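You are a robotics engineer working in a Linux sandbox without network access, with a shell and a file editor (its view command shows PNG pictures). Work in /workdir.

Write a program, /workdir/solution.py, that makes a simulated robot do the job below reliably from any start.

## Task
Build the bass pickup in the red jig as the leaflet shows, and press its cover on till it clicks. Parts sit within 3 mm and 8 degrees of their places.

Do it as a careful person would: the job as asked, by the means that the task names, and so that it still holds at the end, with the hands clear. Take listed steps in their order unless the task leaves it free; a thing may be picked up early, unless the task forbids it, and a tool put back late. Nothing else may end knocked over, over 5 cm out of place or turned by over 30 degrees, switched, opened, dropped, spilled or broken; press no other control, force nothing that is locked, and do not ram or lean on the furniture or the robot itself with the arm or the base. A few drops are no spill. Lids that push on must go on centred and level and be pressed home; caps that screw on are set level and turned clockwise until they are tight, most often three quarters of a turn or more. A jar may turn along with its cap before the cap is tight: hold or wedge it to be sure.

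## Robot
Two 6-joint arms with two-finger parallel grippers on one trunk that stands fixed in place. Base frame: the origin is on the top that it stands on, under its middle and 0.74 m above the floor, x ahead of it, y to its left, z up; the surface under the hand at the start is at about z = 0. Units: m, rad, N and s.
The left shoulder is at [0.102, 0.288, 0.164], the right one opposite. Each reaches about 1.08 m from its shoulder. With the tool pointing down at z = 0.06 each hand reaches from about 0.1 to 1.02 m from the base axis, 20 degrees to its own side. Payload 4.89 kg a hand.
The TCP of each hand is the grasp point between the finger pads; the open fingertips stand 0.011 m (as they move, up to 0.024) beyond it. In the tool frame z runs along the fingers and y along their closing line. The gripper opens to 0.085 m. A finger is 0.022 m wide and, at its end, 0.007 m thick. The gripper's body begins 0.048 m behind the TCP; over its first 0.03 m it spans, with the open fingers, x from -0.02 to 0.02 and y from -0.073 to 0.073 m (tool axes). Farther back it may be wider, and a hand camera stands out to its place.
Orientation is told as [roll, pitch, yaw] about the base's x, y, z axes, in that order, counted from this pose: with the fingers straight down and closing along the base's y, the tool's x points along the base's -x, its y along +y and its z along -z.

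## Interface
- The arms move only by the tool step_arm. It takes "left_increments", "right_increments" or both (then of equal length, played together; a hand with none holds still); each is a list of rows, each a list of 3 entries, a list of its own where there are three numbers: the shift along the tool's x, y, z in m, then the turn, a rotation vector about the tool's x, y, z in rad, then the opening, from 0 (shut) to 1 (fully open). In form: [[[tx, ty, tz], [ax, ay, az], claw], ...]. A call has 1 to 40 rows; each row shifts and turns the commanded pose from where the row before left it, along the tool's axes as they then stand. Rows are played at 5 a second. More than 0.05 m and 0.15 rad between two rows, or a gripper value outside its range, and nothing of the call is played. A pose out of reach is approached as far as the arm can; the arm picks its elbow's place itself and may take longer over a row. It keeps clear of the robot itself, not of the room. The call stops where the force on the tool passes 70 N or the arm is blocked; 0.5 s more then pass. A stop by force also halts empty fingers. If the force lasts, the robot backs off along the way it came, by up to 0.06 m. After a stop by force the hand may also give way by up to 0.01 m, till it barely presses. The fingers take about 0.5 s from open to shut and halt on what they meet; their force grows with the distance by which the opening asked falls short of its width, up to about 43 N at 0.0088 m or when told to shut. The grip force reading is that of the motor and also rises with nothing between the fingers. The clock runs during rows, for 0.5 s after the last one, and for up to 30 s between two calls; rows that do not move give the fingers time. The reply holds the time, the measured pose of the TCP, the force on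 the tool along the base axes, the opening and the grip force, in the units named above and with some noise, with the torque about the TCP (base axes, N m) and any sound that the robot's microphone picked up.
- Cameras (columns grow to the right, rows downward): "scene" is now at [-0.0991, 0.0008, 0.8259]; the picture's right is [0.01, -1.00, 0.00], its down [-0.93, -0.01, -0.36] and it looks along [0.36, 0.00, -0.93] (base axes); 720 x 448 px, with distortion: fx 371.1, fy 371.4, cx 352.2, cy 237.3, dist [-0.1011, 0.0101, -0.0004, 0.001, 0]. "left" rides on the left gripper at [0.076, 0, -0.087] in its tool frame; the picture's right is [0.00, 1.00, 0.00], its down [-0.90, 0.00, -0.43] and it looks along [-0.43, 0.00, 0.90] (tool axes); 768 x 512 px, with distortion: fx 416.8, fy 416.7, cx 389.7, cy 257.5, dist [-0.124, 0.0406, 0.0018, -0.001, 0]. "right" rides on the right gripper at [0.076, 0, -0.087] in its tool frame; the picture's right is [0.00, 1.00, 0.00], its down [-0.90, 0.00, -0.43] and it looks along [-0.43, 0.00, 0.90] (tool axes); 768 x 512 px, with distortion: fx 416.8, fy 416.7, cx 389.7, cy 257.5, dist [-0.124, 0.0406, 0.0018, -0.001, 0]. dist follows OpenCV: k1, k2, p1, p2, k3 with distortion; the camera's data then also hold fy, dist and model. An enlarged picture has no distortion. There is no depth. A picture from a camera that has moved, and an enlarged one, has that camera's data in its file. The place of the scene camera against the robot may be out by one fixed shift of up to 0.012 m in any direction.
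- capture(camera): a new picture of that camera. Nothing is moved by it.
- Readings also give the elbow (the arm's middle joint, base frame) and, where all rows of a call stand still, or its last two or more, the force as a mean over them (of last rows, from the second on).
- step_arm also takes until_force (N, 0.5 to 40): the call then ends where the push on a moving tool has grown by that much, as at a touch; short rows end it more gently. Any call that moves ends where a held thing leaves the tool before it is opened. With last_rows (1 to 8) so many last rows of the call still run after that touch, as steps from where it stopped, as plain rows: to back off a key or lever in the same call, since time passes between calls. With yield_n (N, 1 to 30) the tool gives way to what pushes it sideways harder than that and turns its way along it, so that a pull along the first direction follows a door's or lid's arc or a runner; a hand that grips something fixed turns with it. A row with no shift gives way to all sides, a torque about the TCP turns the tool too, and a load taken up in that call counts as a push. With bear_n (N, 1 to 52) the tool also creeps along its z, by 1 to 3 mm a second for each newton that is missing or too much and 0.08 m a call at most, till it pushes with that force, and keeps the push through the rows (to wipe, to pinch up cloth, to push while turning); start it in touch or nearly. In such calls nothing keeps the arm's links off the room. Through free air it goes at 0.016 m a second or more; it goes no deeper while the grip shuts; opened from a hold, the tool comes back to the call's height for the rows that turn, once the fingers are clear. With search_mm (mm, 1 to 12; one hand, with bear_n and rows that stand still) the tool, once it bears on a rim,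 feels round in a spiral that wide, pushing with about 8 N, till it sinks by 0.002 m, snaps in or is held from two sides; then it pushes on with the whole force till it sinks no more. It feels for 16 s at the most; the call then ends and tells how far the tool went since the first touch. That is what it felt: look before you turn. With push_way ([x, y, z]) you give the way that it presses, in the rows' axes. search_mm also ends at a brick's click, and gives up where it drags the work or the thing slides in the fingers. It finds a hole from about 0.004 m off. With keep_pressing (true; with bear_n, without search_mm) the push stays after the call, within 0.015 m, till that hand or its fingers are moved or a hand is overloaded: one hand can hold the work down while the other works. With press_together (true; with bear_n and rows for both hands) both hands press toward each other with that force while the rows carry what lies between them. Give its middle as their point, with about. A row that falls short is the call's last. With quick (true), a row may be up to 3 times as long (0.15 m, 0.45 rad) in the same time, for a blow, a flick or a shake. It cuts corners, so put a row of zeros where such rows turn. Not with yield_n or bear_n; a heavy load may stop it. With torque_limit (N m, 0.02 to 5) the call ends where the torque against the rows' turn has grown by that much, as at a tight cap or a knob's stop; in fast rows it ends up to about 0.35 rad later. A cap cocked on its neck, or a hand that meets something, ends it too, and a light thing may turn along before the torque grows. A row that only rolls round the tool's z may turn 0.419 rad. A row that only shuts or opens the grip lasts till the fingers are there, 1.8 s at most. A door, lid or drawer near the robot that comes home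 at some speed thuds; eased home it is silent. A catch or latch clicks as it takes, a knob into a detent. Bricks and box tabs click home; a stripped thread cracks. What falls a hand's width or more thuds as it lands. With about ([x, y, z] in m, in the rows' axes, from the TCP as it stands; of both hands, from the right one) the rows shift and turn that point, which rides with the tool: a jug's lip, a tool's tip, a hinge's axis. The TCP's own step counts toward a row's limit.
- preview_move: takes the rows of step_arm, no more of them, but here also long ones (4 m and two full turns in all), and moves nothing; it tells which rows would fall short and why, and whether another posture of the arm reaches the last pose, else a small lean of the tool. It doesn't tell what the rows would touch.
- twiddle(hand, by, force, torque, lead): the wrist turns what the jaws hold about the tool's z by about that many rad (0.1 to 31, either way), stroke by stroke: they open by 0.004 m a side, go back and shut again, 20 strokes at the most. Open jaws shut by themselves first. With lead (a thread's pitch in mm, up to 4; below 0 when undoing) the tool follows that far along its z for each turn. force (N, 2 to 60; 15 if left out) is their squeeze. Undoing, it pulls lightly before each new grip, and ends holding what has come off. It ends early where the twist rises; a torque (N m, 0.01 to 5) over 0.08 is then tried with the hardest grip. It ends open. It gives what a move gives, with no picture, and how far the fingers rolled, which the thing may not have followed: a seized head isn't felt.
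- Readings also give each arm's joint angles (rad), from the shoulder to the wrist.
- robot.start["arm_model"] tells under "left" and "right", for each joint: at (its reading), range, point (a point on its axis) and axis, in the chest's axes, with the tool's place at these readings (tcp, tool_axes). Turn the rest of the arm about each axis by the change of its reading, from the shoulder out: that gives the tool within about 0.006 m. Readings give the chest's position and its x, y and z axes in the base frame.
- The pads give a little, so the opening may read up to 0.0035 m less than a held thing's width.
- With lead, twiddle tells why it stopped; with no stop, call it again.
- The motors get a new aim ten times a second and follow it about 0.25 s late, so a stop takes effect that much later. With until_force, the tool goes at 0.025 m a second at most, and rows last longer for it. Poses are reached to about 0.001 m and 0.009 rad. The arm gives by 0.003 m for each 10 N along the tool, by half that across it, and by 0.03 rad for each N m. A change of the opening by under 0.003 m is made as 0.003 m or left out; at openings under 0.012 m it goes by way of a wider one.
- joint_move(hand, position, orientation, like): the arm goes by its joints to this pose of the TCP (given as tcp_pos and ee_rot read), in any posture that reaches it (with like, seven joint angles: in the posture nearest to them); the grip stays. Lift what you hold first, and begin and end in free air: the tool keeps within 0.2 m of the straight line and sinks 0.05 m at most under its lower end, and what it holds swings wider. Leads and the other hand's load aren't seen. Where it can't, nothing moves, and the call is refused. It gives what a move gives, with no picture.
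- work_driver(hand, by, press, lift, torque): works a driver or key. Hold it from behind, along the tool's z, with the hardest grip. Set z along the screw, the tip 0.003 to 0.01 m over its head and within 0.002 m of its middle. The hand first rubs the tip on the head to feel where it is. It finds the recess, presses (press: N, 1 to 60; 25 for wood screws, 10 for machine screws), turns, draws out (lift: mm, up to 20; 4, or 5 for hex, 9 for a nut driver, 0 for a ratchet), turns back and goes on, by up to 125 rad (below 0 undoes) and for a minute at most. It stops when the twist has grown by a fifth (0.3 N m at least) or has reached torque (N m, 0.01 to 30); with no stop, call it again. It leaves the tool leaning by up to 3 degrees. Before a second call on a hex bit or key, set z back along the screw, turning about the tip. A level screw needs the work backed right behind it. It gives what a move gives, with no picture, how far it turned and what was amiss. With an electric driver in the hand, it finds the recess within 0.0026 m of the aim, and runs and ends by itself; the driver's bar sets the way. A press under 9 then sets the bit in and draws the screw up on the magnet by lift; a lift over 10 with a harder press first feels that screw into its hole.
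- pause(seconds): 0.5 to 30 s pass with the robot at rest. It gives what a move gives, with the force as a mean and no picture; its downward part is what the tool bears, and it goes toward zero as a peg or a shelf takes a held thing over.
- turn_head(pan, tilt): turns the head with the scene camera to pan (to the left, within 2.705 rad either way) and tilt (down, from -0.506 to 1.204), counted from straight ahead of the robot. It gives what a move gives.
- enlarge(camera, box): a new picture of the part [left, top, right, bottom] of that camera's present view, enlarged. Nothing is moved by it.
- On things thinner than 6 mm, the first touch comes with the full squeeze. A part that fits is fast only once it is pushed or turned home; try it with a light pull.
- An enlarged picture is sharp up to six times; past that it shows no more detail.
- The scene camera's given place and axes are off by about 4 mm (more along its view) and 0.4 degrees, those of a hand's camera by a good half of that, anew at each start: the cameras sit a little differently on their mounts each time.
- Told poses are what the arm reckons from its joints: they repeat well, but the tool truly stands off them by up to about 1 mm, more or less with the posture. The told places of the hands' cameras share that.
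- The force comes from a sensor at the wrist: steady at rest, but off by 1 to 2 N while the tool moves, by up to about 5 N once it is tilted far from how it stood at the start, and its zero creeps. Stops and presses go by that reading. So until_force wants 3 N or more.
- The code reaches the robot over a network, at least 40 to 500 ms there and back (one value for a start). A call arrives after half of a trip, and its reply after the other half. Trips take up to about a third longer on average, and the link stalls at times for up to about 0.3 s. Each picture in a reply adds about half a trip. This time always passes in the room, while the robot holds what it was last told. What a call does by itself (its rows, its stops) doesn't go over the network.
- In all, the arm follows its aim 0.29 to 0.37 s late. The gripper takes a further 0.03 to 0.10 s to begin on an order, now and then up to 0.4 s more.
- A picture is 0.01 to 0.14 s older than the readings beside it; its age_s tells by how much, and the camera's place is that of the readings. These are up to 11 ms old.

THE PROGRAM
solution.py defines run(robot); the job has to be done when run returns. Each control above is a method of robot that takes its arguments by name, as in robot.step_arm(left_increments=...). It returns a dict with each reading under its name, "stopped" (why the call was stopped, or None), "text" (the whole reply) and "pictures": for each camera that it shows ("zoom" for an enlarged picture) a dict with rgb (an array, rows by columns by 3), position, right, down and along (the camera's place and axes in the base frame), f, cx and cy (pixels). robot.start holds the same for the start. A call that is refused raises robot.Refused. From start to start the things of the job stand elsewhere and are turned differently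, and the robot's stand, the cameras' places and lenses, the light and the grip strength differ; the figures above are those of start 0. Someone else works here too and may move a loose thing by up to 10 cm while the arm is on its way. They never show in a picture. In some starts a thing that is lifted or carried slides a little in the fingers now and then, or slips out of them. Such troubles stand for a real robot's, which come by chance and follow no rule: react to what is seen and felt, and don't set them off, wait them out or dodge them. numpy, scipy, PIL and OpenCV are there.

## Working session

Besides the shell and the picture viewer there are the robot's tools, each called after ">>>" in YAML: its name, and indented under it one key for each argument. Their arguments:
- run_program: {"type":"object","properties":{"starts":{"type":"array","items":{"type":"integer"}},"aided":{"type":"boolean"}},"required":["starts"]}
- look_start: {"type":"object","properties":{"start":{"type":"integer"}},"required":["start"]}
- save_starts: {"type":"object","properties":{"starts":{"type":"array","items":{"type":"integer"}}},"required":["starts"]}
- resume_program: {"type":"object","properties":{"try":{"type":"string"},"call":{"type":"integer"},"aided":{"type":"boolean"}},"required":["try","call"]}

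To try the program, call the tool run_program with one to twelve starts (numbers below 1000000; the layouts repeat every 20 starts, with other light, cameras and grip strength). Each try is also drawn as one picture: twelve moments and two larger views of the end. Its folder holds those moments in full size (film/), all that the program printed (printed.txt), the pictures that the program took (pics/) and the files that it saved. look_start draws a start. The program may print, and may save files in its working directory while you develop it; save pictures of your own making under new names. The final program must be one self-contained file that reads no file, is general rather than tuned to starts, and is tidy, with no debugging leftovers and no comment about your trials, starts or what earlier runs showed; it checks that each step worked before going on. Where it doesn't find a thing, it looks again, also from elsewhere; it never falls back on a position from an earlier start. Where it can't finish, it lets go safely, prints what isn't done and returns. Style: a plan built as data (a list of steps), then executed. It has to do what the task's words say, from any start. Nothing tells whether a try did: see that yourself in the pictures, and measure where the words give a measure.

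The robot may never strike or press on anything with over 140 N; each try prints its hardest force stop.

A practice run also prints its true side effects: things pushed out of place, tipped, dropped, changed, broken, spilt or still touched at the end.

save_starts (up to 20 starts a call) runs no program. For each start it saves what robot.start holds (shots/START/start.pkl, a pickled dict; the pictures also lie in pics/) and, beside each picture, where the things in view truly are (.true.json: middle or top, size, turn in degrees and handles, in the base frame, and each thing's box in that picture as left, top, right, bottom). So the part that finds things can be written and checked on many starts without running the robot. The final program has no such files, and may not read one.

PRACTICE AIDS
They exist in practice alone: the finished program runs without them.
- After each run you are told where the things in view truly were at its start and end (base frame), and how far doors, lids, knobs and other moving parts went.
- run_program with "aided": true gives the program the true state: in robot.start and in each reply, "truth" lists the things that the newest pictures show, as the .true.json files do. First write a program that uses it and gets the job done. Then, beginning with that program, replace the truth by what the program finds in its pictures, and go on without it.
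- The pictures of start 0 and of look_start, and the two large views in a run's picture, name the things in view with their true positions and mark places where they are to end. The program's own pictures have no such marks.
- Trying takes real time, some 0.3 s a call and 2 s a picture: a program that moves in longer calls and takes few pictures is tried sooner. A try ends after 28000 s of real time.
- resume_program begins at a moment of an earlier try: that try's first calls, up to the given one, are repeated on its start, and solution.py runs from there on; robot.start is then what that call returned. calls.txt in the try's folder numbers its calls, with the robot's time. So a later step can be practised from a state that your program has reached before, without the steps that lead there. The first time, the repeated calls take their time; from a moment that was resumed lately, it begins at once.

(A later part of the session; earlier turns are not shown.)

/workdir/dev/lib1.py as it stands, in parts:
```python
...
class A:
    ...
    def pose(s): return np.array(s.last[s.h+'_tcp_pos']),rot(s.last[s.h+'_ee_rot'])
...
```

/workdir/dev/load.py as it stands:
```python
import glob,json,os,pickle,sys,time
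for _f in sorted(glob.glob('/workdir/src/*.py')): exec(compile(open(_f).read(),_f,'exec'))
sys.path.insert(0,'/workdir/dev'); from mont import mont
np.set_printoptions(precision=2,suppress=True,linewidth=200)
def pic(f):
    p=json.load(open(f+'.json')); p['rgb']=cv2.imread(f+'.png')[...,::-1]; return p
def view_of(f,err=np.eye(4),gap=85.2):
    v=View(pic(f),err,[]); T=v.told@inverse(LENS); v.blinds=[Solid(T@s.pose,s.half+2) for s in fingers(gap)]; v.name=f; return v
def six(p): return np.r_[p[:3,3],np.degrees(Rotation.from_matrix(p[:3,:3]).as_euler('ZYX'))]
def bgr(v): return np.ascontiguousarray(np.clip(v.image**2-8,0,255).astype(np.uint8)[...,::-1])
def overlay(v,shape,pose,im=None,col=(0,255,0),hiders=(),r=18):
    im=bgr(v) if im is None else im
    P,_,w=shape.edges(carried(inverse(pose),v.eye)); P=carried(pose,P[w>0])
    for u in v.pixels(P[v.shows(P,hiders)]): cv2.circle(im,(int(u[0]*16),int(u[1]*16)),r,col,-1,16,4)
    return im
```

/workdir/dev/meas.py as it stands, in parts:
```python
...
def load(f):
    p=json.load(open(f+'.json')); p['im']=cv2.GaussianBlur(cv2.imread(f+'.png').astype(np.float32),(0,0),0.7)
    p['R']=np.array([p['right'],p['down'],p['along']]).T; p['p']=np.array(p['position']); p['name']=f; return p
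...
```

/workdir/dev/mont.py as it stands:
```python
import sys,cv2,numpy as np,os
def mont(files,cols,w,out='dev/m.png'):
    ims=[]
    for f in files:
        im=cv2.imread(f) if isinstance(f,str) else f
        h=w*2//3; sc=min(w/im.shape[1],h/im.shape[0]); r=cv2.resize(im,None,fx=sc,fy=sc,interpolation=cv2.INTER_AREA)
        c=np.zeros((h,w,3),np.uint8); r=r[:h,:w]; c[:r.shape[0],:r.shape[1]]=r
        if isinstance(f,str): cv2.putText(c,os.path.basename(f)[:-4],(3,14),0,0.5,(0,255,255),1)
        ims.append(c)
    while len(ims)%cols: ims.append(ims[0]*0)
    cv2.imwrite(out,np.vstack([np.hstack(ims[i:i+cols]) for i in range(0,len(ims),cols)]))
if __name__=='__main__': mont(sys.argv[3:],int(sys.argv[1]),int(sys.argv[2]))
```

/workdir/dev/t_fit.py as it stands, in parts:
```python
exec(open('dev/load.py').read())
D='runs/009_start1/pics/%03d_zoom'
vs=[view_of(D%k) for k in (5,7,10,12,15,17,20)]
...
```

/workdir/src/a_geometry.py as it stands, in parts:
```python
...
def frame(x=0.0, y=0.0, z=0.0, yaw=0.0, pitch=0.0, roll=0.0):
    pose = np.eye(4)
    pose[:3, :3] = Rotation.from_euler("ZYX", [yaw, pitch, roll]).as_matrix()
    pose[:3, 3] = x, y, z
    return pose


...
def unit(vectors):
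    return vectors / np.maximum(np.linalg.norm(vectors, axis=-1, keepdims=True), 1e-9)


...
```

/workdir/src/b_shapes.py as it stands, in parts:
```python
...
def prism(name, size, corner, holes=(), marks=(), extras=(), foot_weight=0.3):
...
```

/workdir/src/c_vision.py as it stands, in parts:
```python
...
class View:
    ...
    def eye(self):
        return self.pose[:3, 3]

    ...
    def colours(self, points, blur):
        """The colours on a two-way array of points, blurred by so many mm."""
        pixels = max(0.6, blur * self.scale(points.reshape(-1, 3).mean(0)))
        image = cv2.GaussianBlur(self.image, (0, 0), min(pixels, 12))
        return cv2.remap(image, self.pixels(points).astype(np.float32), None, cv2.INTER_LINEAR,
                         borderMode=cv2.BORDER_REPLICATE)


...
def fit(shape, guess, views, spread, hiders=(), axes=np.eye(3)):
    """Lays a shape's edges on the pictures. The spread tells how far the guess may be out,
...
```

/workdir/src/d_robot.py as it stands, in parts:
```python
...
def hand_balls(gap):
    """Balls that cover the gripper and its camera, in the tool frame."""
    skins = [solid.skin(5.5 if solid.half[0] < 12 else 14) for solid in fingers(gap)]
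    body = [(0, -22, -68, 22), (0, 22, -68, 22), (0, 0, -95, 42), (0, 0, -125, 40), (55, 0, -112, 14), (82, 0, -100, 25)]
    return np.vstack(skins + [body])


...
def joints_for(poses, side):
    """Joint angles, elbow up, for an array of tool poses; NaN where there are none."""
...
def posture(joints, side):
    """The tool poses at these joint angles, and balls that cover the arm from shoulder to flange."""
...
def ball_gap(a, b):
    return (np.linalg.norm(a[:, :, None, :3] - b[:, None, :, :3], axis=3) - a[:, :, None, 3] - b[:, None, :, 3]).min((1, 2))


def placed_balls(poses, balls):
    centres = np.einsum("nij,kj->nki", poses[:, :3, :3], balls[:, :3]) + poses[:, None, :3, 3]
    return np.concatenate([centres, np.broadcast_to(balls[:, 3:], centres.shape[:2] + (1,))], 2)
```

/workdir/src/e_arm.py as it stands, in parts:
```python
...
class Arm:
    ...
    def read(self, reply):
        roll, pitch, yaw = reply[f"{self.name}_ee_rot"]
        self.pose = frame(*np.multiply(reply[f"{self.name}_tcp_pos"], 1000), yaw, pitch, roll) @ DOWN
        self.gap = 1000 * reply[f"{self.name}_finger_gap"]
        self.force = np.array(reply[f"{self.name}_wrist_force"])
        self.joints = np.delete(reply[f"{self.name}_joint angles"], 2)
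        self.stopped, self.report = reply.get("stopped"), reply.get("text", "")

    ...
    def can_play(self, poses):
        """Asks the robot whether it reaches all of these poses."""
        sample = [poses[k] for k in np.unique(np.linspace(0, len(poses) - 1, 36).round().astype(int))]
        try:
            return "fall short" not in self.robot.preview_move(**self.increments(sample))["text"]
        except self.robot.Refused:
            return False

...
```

```bash
cd /workdir && cat > dev/t_self.py <<'E'
exec(open('dev/load.py').read())
import re,collections
out=pickle.load(open('runs/011_start1/self.pkl','rb'))
print(collections.Counter(re.sub(r'[-\d.]+','#',t)[:110] for _,_,t in out).most_common(8))
rows=[]
for way,w,t in out:
    q=joints_for(way,-1); B=posture(q,-1)[1]; H=placed_balls(way,np.vstack([hand_balls(round(w))[:-6:12],hand_balls(round(w))[-6:]]))
    base=np.array([[60,-420,z,r] for z,r in ((30,75),(70,65),(110,60),(164,60))])[None].repeat(len(way),0)
    g=[ball_gap(H,base).min(),ball_gap(H,B[:,:5]).min(),ball_gap(H,B[:,5:21]).min(),ball_gap(H,B[:,21:33]).min(),ball_gap(B[:,33:],base).min(),ball_gap(B[:,33:],B[:,:5]).min(),ball_gap(B[:,33:],B[:,5:17]).min(),q[:,2].max()]
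    rows.append(g+['fall short' not in t])
R=np.array(rows); ok=R[:,-1]>0; print(ok.mean()); print('min among ok',R[ok].min(0),'max',R[ok].max(0)); print('p5',np.percentile(R[ok],5,axis=0))
bad=~ok&(R[:,:7]>=R[ok].min(0)[:7]).all(1)&(R[:,7]<=R[ok,7].max())
print(bad.sum())
for i in np.flatnonzero(bad)[:30]: print(R[i],out[i][0][-1][:3,3],out[i][2][60:170])
E
python3 dev/t_self.py; python3 dev/mont.py 3 600 runs/011_start1/pics/*zoom.png
```

```text
[('every row is in reach', 266), ("right hand would fall short: row # (row #: the arm would meet the robot's body; short by # m and # rad; no cle", 93), ("right hand would fall short: row #, # (row #: the arm would meet the robot's body; short by # m and # rad; no ", 61), ("right hand would fall short: row #, #, # (row #: the arm would meet the robot's body; short by # m and # rad; ", 41), ("right hand would fall short: row #, #, #, # (row #: the arm would meet the robot's body; short by # m and # ra", 19), ("right hand would fall short: row #, # (row #: the arm would meet the robot's body; short by # m and # rad; ano", 11), ("right hand would fall short: row # (row #: the arm would meet the robot's body; short by # m and # rad; anothe", 9)]
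0.532
min among ok [29.05  8.21 23.83 11.67 45.63 36.25 33.01  2.04  1.  ] max [199.27 190.99 219.64 119.26 286.13 265.91 246.55   2.79   1.  ]
p5 [56.58 28.81 41.47 36.45 58.34 51.48 45.04  2.17  1.  ]
31
[ 64.29  31.73  40.86 110.82  65.28  49.59  54.38   2.74   0.  ] [ 213.69 -406.26   60.  ] eet the robot's body; short by 0.012 m and 0.035 rad; no clear posture reaches the last pose from here; it doe
[100.04  42.98  51.05  98.7  171.53 136.52 144.49   2.4    0.  ] [ 175.75 -285.25  220.  ] eet the robot's body; short by 0.004 m and 0.0 rad; no clear posture reaches the last pose from here; it does 
[ 75.75  38.54  49.01 105.06 119.97  86.89  95.7    2.58   0.  ] [ 214.08 -413.61  130.  ] eet the robot's body; short by 0.026 m and 0.087 rad; no clear posture reaches the last pose from here; it doe
[ 50.3   15.93  39.65  74.61 155.09 128.1  136.84   2.38   0.  ] [ 179.87 -408.07  220.  ] eet the robot's body; short by 0.02 m and 0.087 rad; no clear posture reaches the last pose from here; it does
[ 48.5   29.85  53.98  87.89 150.82 125.14 134.3    2.42   0.  ] [ 170.69 -364.22  220.  ] eet the robot's body; short by 0.008 m and 0.017 rad; no clear posture reaches the last pose from here; it doe
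[ 43.81   8.5   27.61 100.71 150.07 124.06 133.12   2.4    0.  ] [  84.15 -305.33  220.  ] eet the robot's body; short by 0.018 m and 0.035 rad; no clear posture reaches the last pose from here; it doe
[121.11  17.44  30.56 119.26  59.72  57.05  48.83   2.75   0.  ] [ 317.22 -438.5    60.  ] eet the robot's body; short by 0.01 m and 0.07 rad; no clear posture reaches the last pose from here; it does 
[173.11  97.53 109.39 119.26 179.43 153.95 151.7    2.44   0.  ] [ 311.62 -459.9   220.  ] eet the robot's body; short by 0.016 m and 0.087 rad; no clear posture reaches the last pose from here; it doe
[ 83.38  20.84  28.1   97.87 169.9  134.66 142.63   2.4    0.  ] [ 234.73 -408.32  220.  ] eet the robot's body; short by 0.021 m and 0.14 rad; no clear posture reaches the last pose from here; it does
[119.15  69.2   77.61  97.39 183.22 149.84 157.82   2.39   0.  ] [ 254.37 -437.57  220.  ] eet the robot's body; short by 0.02 m and 0.105 rad; no clear posture reaches the last pose from here; it does
[ 84.17  16.68  24.57 119.26 159.47 122.59 130.56   2.4    0.  ] [ 124.22 -275.16  220.  ] eet the robot's body; short by 0.024 m and 0.017 rad; no clear posture reaches the last pose from here; it doe
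[ 96.15  53.71  66.21 101.22  47.    43.23  36.49   2.79   0.  ] [ 199.31 -221.71   25.  ] eet the robot's body; short by 0.004 m and 0.017 rad; no clear posture reaches the last pose from here; it doe
[120.39 154.38 178.47  21.8  174.45 169.37 146.02   2.46   0.  ] [ 106.5  -205.17   60.  ] eet the robot's body; short by 0.028 m and 0.209 rad; no clear posture reaches the last pose from here; it doe
[ 36.29  30.38  51.61  49.38 101.77  78.08  91.02   2.62   0.  ] [ 130.93 -321.53  130.  ] eet the robot's body; short by 0.021 m and 0.052 rad; no clear posture reaches the last pose from here; it doe
[ 64.32  28.8   49.42  76.41 164.12 137.31 145.96   2.37   0.  ] [  83.28 -287.53  220.  ] eet the robot's body; short by 0.01 m and 0.017 rad; no clear posture reaches the last pose from here; it does
[64.14 39.52 47.22 87.83 49.98 44.95 38.37  2.78  0.  ] [ 109.17 -229.94  130.  ] eet the robot's body; short by 0.006 m and 0.017 rad; no clear posture reaches the last pose from here; it doe
[ 40.06  16.41  41.88  79.31 148.48 122.28 131.35   2.4    0.  ] [ 171.7  -397.15  220.  ] eet the robot's body; short by 0.02 m and 0.087 rad; no clear posture reaches the last pose from here; it does
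[101.7   45.66  54.55  98.48 112.46  89.39  96.88   2.62   0.  ] [ 178.51 -256.94  130.  ] eet the robot's body; short by 0.019 m and 0.017 rad; no clear posture reaches the last pose from here; it doe
[ 74.9   52.61  60.81  98.25 114.04  94.42  98.08   2.61   0.  ] [ 266.07 -430.75  130.  ] eet the robot's body; short by 0.012 m and 0.052 rad; no clear posture reaches the last pose from here; it doe
[147.04  38.31  61.55 119.26 158.74  92.3  103.03   2.5    0.  ] [ 310.2  -392.17  220.  ] uld meet the robot's body; short by 0.01 m and 0.087 rad; another posture of the arm reaches the last pose)
[ 34.85  12.74  33.15  85.9  110.48  87.18  99.61   2.6    0.  ] [ 124.01 -308.39  130.  ] eet the robot's body; short by 0.007 m and 0.017 rad; no clear posture reaches the last pose from here; it doe
[42.24 27.69 39.71 96.22 74.46 54.16 62.96  2.71  0.  ] [ 144.56 -343.01   60.  ] eet the robot's body; short by 0.03 m and 0.052 rad; no clear posture reaches the last pose from here; it does
[ 87.79  17.99  26.27 119.26 175.34 133.95 141.61   2.36   0.  ] [ 247.36 -398.59  220.  ] eet the robot's body; short by 0.011 m and 0.105 rad; no clear posture reaches the last pose from here; it doe
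[ 64.16  28.    36.28 111.51 133.49  97.94 106.36   2.5    0.  ] [ 133.95 -290.54  130.  ] eet the robot's body; short by 0.004 m and 0.017 rad; no clear posture reaches the last pose from here; it doe
[ 43.63  23.16  49.24  92.01 147.16 121.06 130.24   2.42   0.  ] [ 156.54 -351.11  220.  ] eet the robot's body; short by 0.015 m and 0.035 rad; no clear posture reaches the last pose from here; it doe
[137.2   15.73  26.22 119.26 142.58  66.81  74.81   2.44   0.  ] [ 309.39 -375.32  220.  ] uld meet the robot's body; short by 0.005 m and 0.122 rad; no clear posture reaches the last pose from here; i
[141.38  20.98  42.49 119.26 177.91 118.78 129.01   2.41   0.  ] [ 311.11 -415.25  220.  ] eet the robot's body; short by 0.012 m and 0.105 rad; no clear posture reaches the last pose from here; it doe
[125.97  16.57  32.72 119.26 167.93 118.58 127.27   2.4    0.  ] [ 256.91 -356.86  220.  ]  meet the robot's body; short by 0.004 m and 0.035 rad; no clear posture reaches the last pose from here; it d
[38.4  16.1  54.81 79.97 84.09 68.52 71.49  2.69  0.  ] [ 160.72 -328.86  130.  ] eet the robot's body; short by 0.03 m and 0.07 rad; no clear posture reaches the last pose from here; it does 
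[ 54.6   16.63  26.78  77.54 121.92  92.34 101.64   2.53   0.  ] [ 138.36 -318.85  130.  ] eet the robot's body; short by 0.021 m and 0.035 rad; no clear posture reaches the last pose from here; it doe
```

View /workdir/dev/m.png

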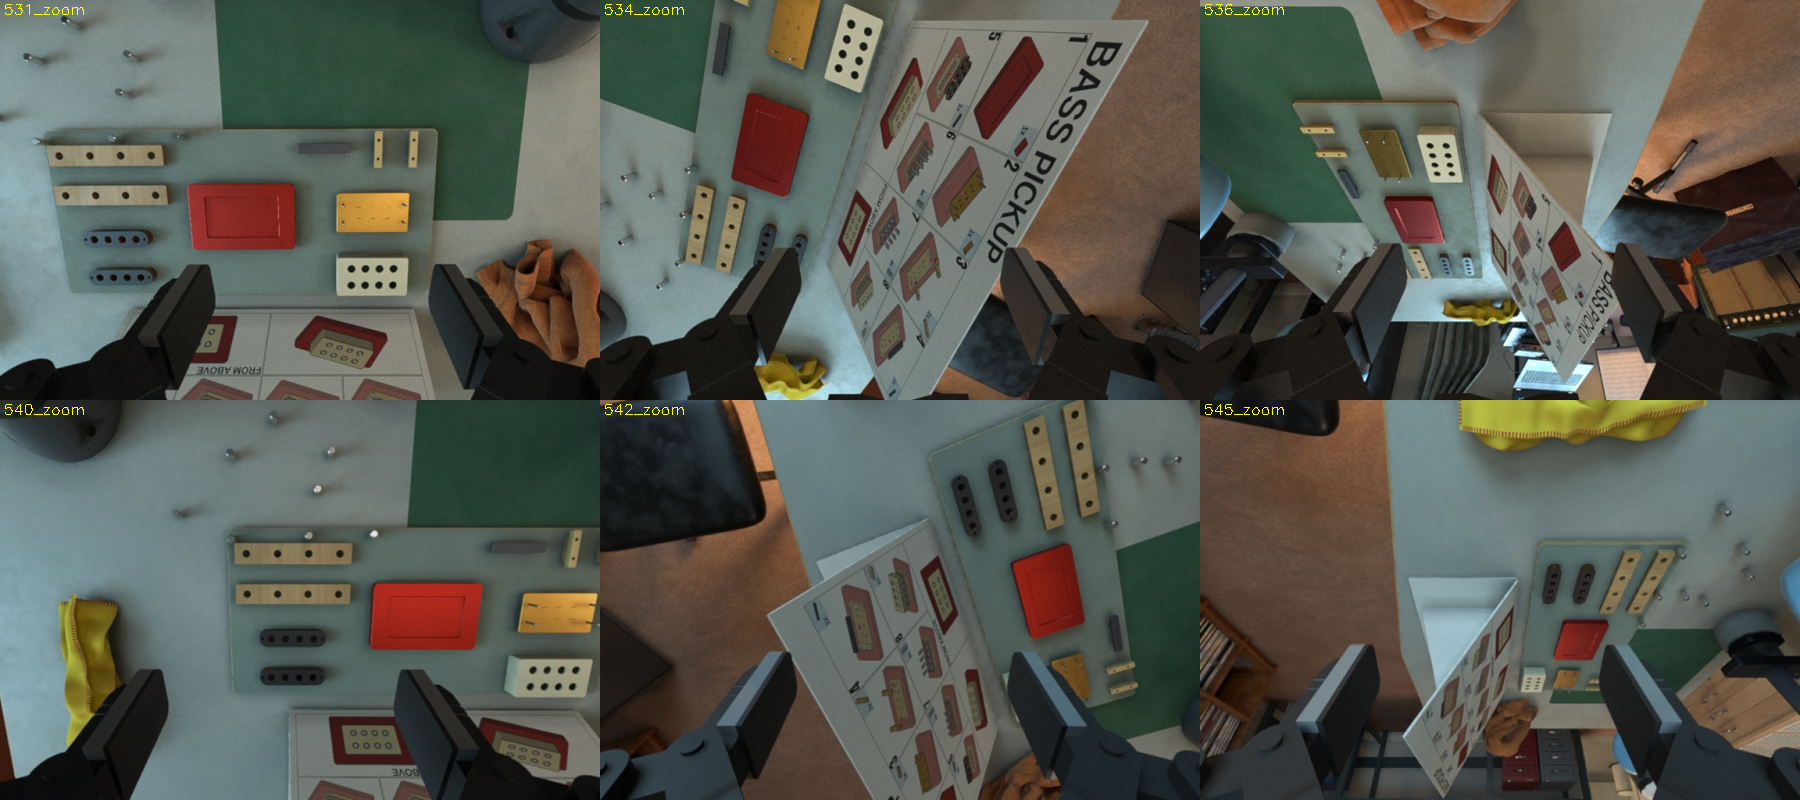

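```bash
cd /workdir && cat > dev/t_leaf.py <<'E'
exec(open('dev/load.py').read())
D='runs/011_start1/pics/%03d_zoom'
def ray(v,u): return unit(v.pose[:3,:3]@np.r_[(np.array(u)-v.centre)/v.focal,1])
def tri(*obs):
    A=np.zeros((3,3));b=np.zeros(3)
    for k,u in obs:
        v=view_of(D%k); d=ray(v,np.array(u)*768/600); M=np.eye(3)-np.outer(d,d); A+=M; b+=M@v.eye
    return np.linalg.solve(A,b)
print('top right',tri((542,(168,212)),(545,(203,338)),(536,(368,382))))
print('foot right',tri((542,(328,118)),(545,(318,178)),(540,(289,310)),(534,(228,268))))
print('foot left',tri((534,(312,28)),(536,(280,114)),(531,(415,310))))
v=view_of(D%545); d=ray(v,np.array((210,177))*1.28); print('base back',v.eye-d*v.eye[2]/d[2])
v=view_of(D%534); d=ray(v,np.array((548,20))*1.28); print('top left',v.eye-d*(v.eye[2]-265)/d[2])
def plan(v,c,sx,sy,p):
    X,Y=np.meshgrid(np.arange(sx,-sx,-p),np.arange(sy,-sy,-p),indexing='ij'); P=np.stack([X,Y,0*X],-1)+c
    im=np.clip(v.colours(P,0.05)**2-8,0,255).astype(np.uint8)[...,::-1].copy()
    for x in np.arange(-300,300,10): 
        r=int((sx-x)/p); cv2.line(im,(0,r),(6,r),(0,255,255)); 
        if x%20==0: cv2.putText(im,str(int(c[0]+x)),(8,r+4),0,.4,(0,255,255))
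        q=int((sy-x)/p); cv2.line(im,(q,0),(q,6),(0,255,255))
        if x%20==0: cv2.putText(im,str(int(c[1]+x)),(q-12,18),0,.4,(0,255,255))
    return im
V=[view_of('runs/009_start1/pics/%03d_zoom'%k) for k in (70,72,75)]
for L in (160,170,175,180):
  for z in (17,20,23,25):
    RACK=prism('rack',(L,30,z-9),2,holes=[(x*L/160,0,5.5) for x in(-64,-21.3,21.3,64)])
    m=fit(RACK,frame(246,40-172,(z+9)/2,np.pi/2),V,[3,3,.5,.003,.003,.01]); print(L,z,six(m.pose),round(m.score,2))
w=view_of('runs/004_start0/pics/005_zoom')
mont([plan(V[0],(270,-130,23),70,105,.3),plan(V[1],(270,-130,23),70,105,.3),plan(w,(280,260,17),70,105,.3),plan(view_of('runs/009_start1/pics/040_zoom'),(240,150,17),35,52,.15)],2,700)
E
python3 dev/t_leaf.py
```

```text
top right [ 623.63 -138.97  263.19]
foot right [ 471.24 -140.55    5.5 ]
foot left [473.22 277.37   2.11]
base back [ 659.65 -140.11    0.  ]
top left [620.19 278.92 265.  ]
160 17 [ 244.61 -136.36   13.19   89.95    0.04   -0.03] 0.36
160 20 [ 244.39 -135.37   12.51   89.91    0.04    0.02] 0.31
160 23 [ 245.08 -129.07   16.89   89.98   -0.01    0.02] 0.24
160 25 [ 244.96 -128.77   16.67   89.96    0.      0.01] 0.24
170 17 [ 244.59 -131.09   13.27   89.95    0.02   -0.02] 0.33
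170 20 [ 244.73 -132.1    14.35   89.94   -0.01    0.  ] 0.21
170 23 [ 245.08 -133.66   16.92   89.95    0.      0.02] 0.21
170 25 [ 244.94 -135.58   16.76   89.96    0.01    0.  ] 0.24
175 17 [ 244.62 -132.7    13.17   89.97    0.01   -0.03] 0.3
175 20 [ 244.36 -133.37   12.57   89.94    0.03    0.02] 0.27
175 23 [ 245.09 -135.58   16.85   89.95    0.02    0.02] 0.21
175 25 [ 244.93 -133.27   16.78   89.96    0.02    0.  ] 0.23
180 17 [ 244.62 -134.78   13.18   89.98    0.     -0.03] 0.32
180 20 [ 244.73 -131.79   14.54   89.98    0.01    0.  ] 0.19
180 23 [ 245.08 -132.1    17.01   89.99   -0.02    0.02] 0.21
180 25 [ 244.95 -131.66   16.75   89.96    0.02    0.  ] 0.22
```

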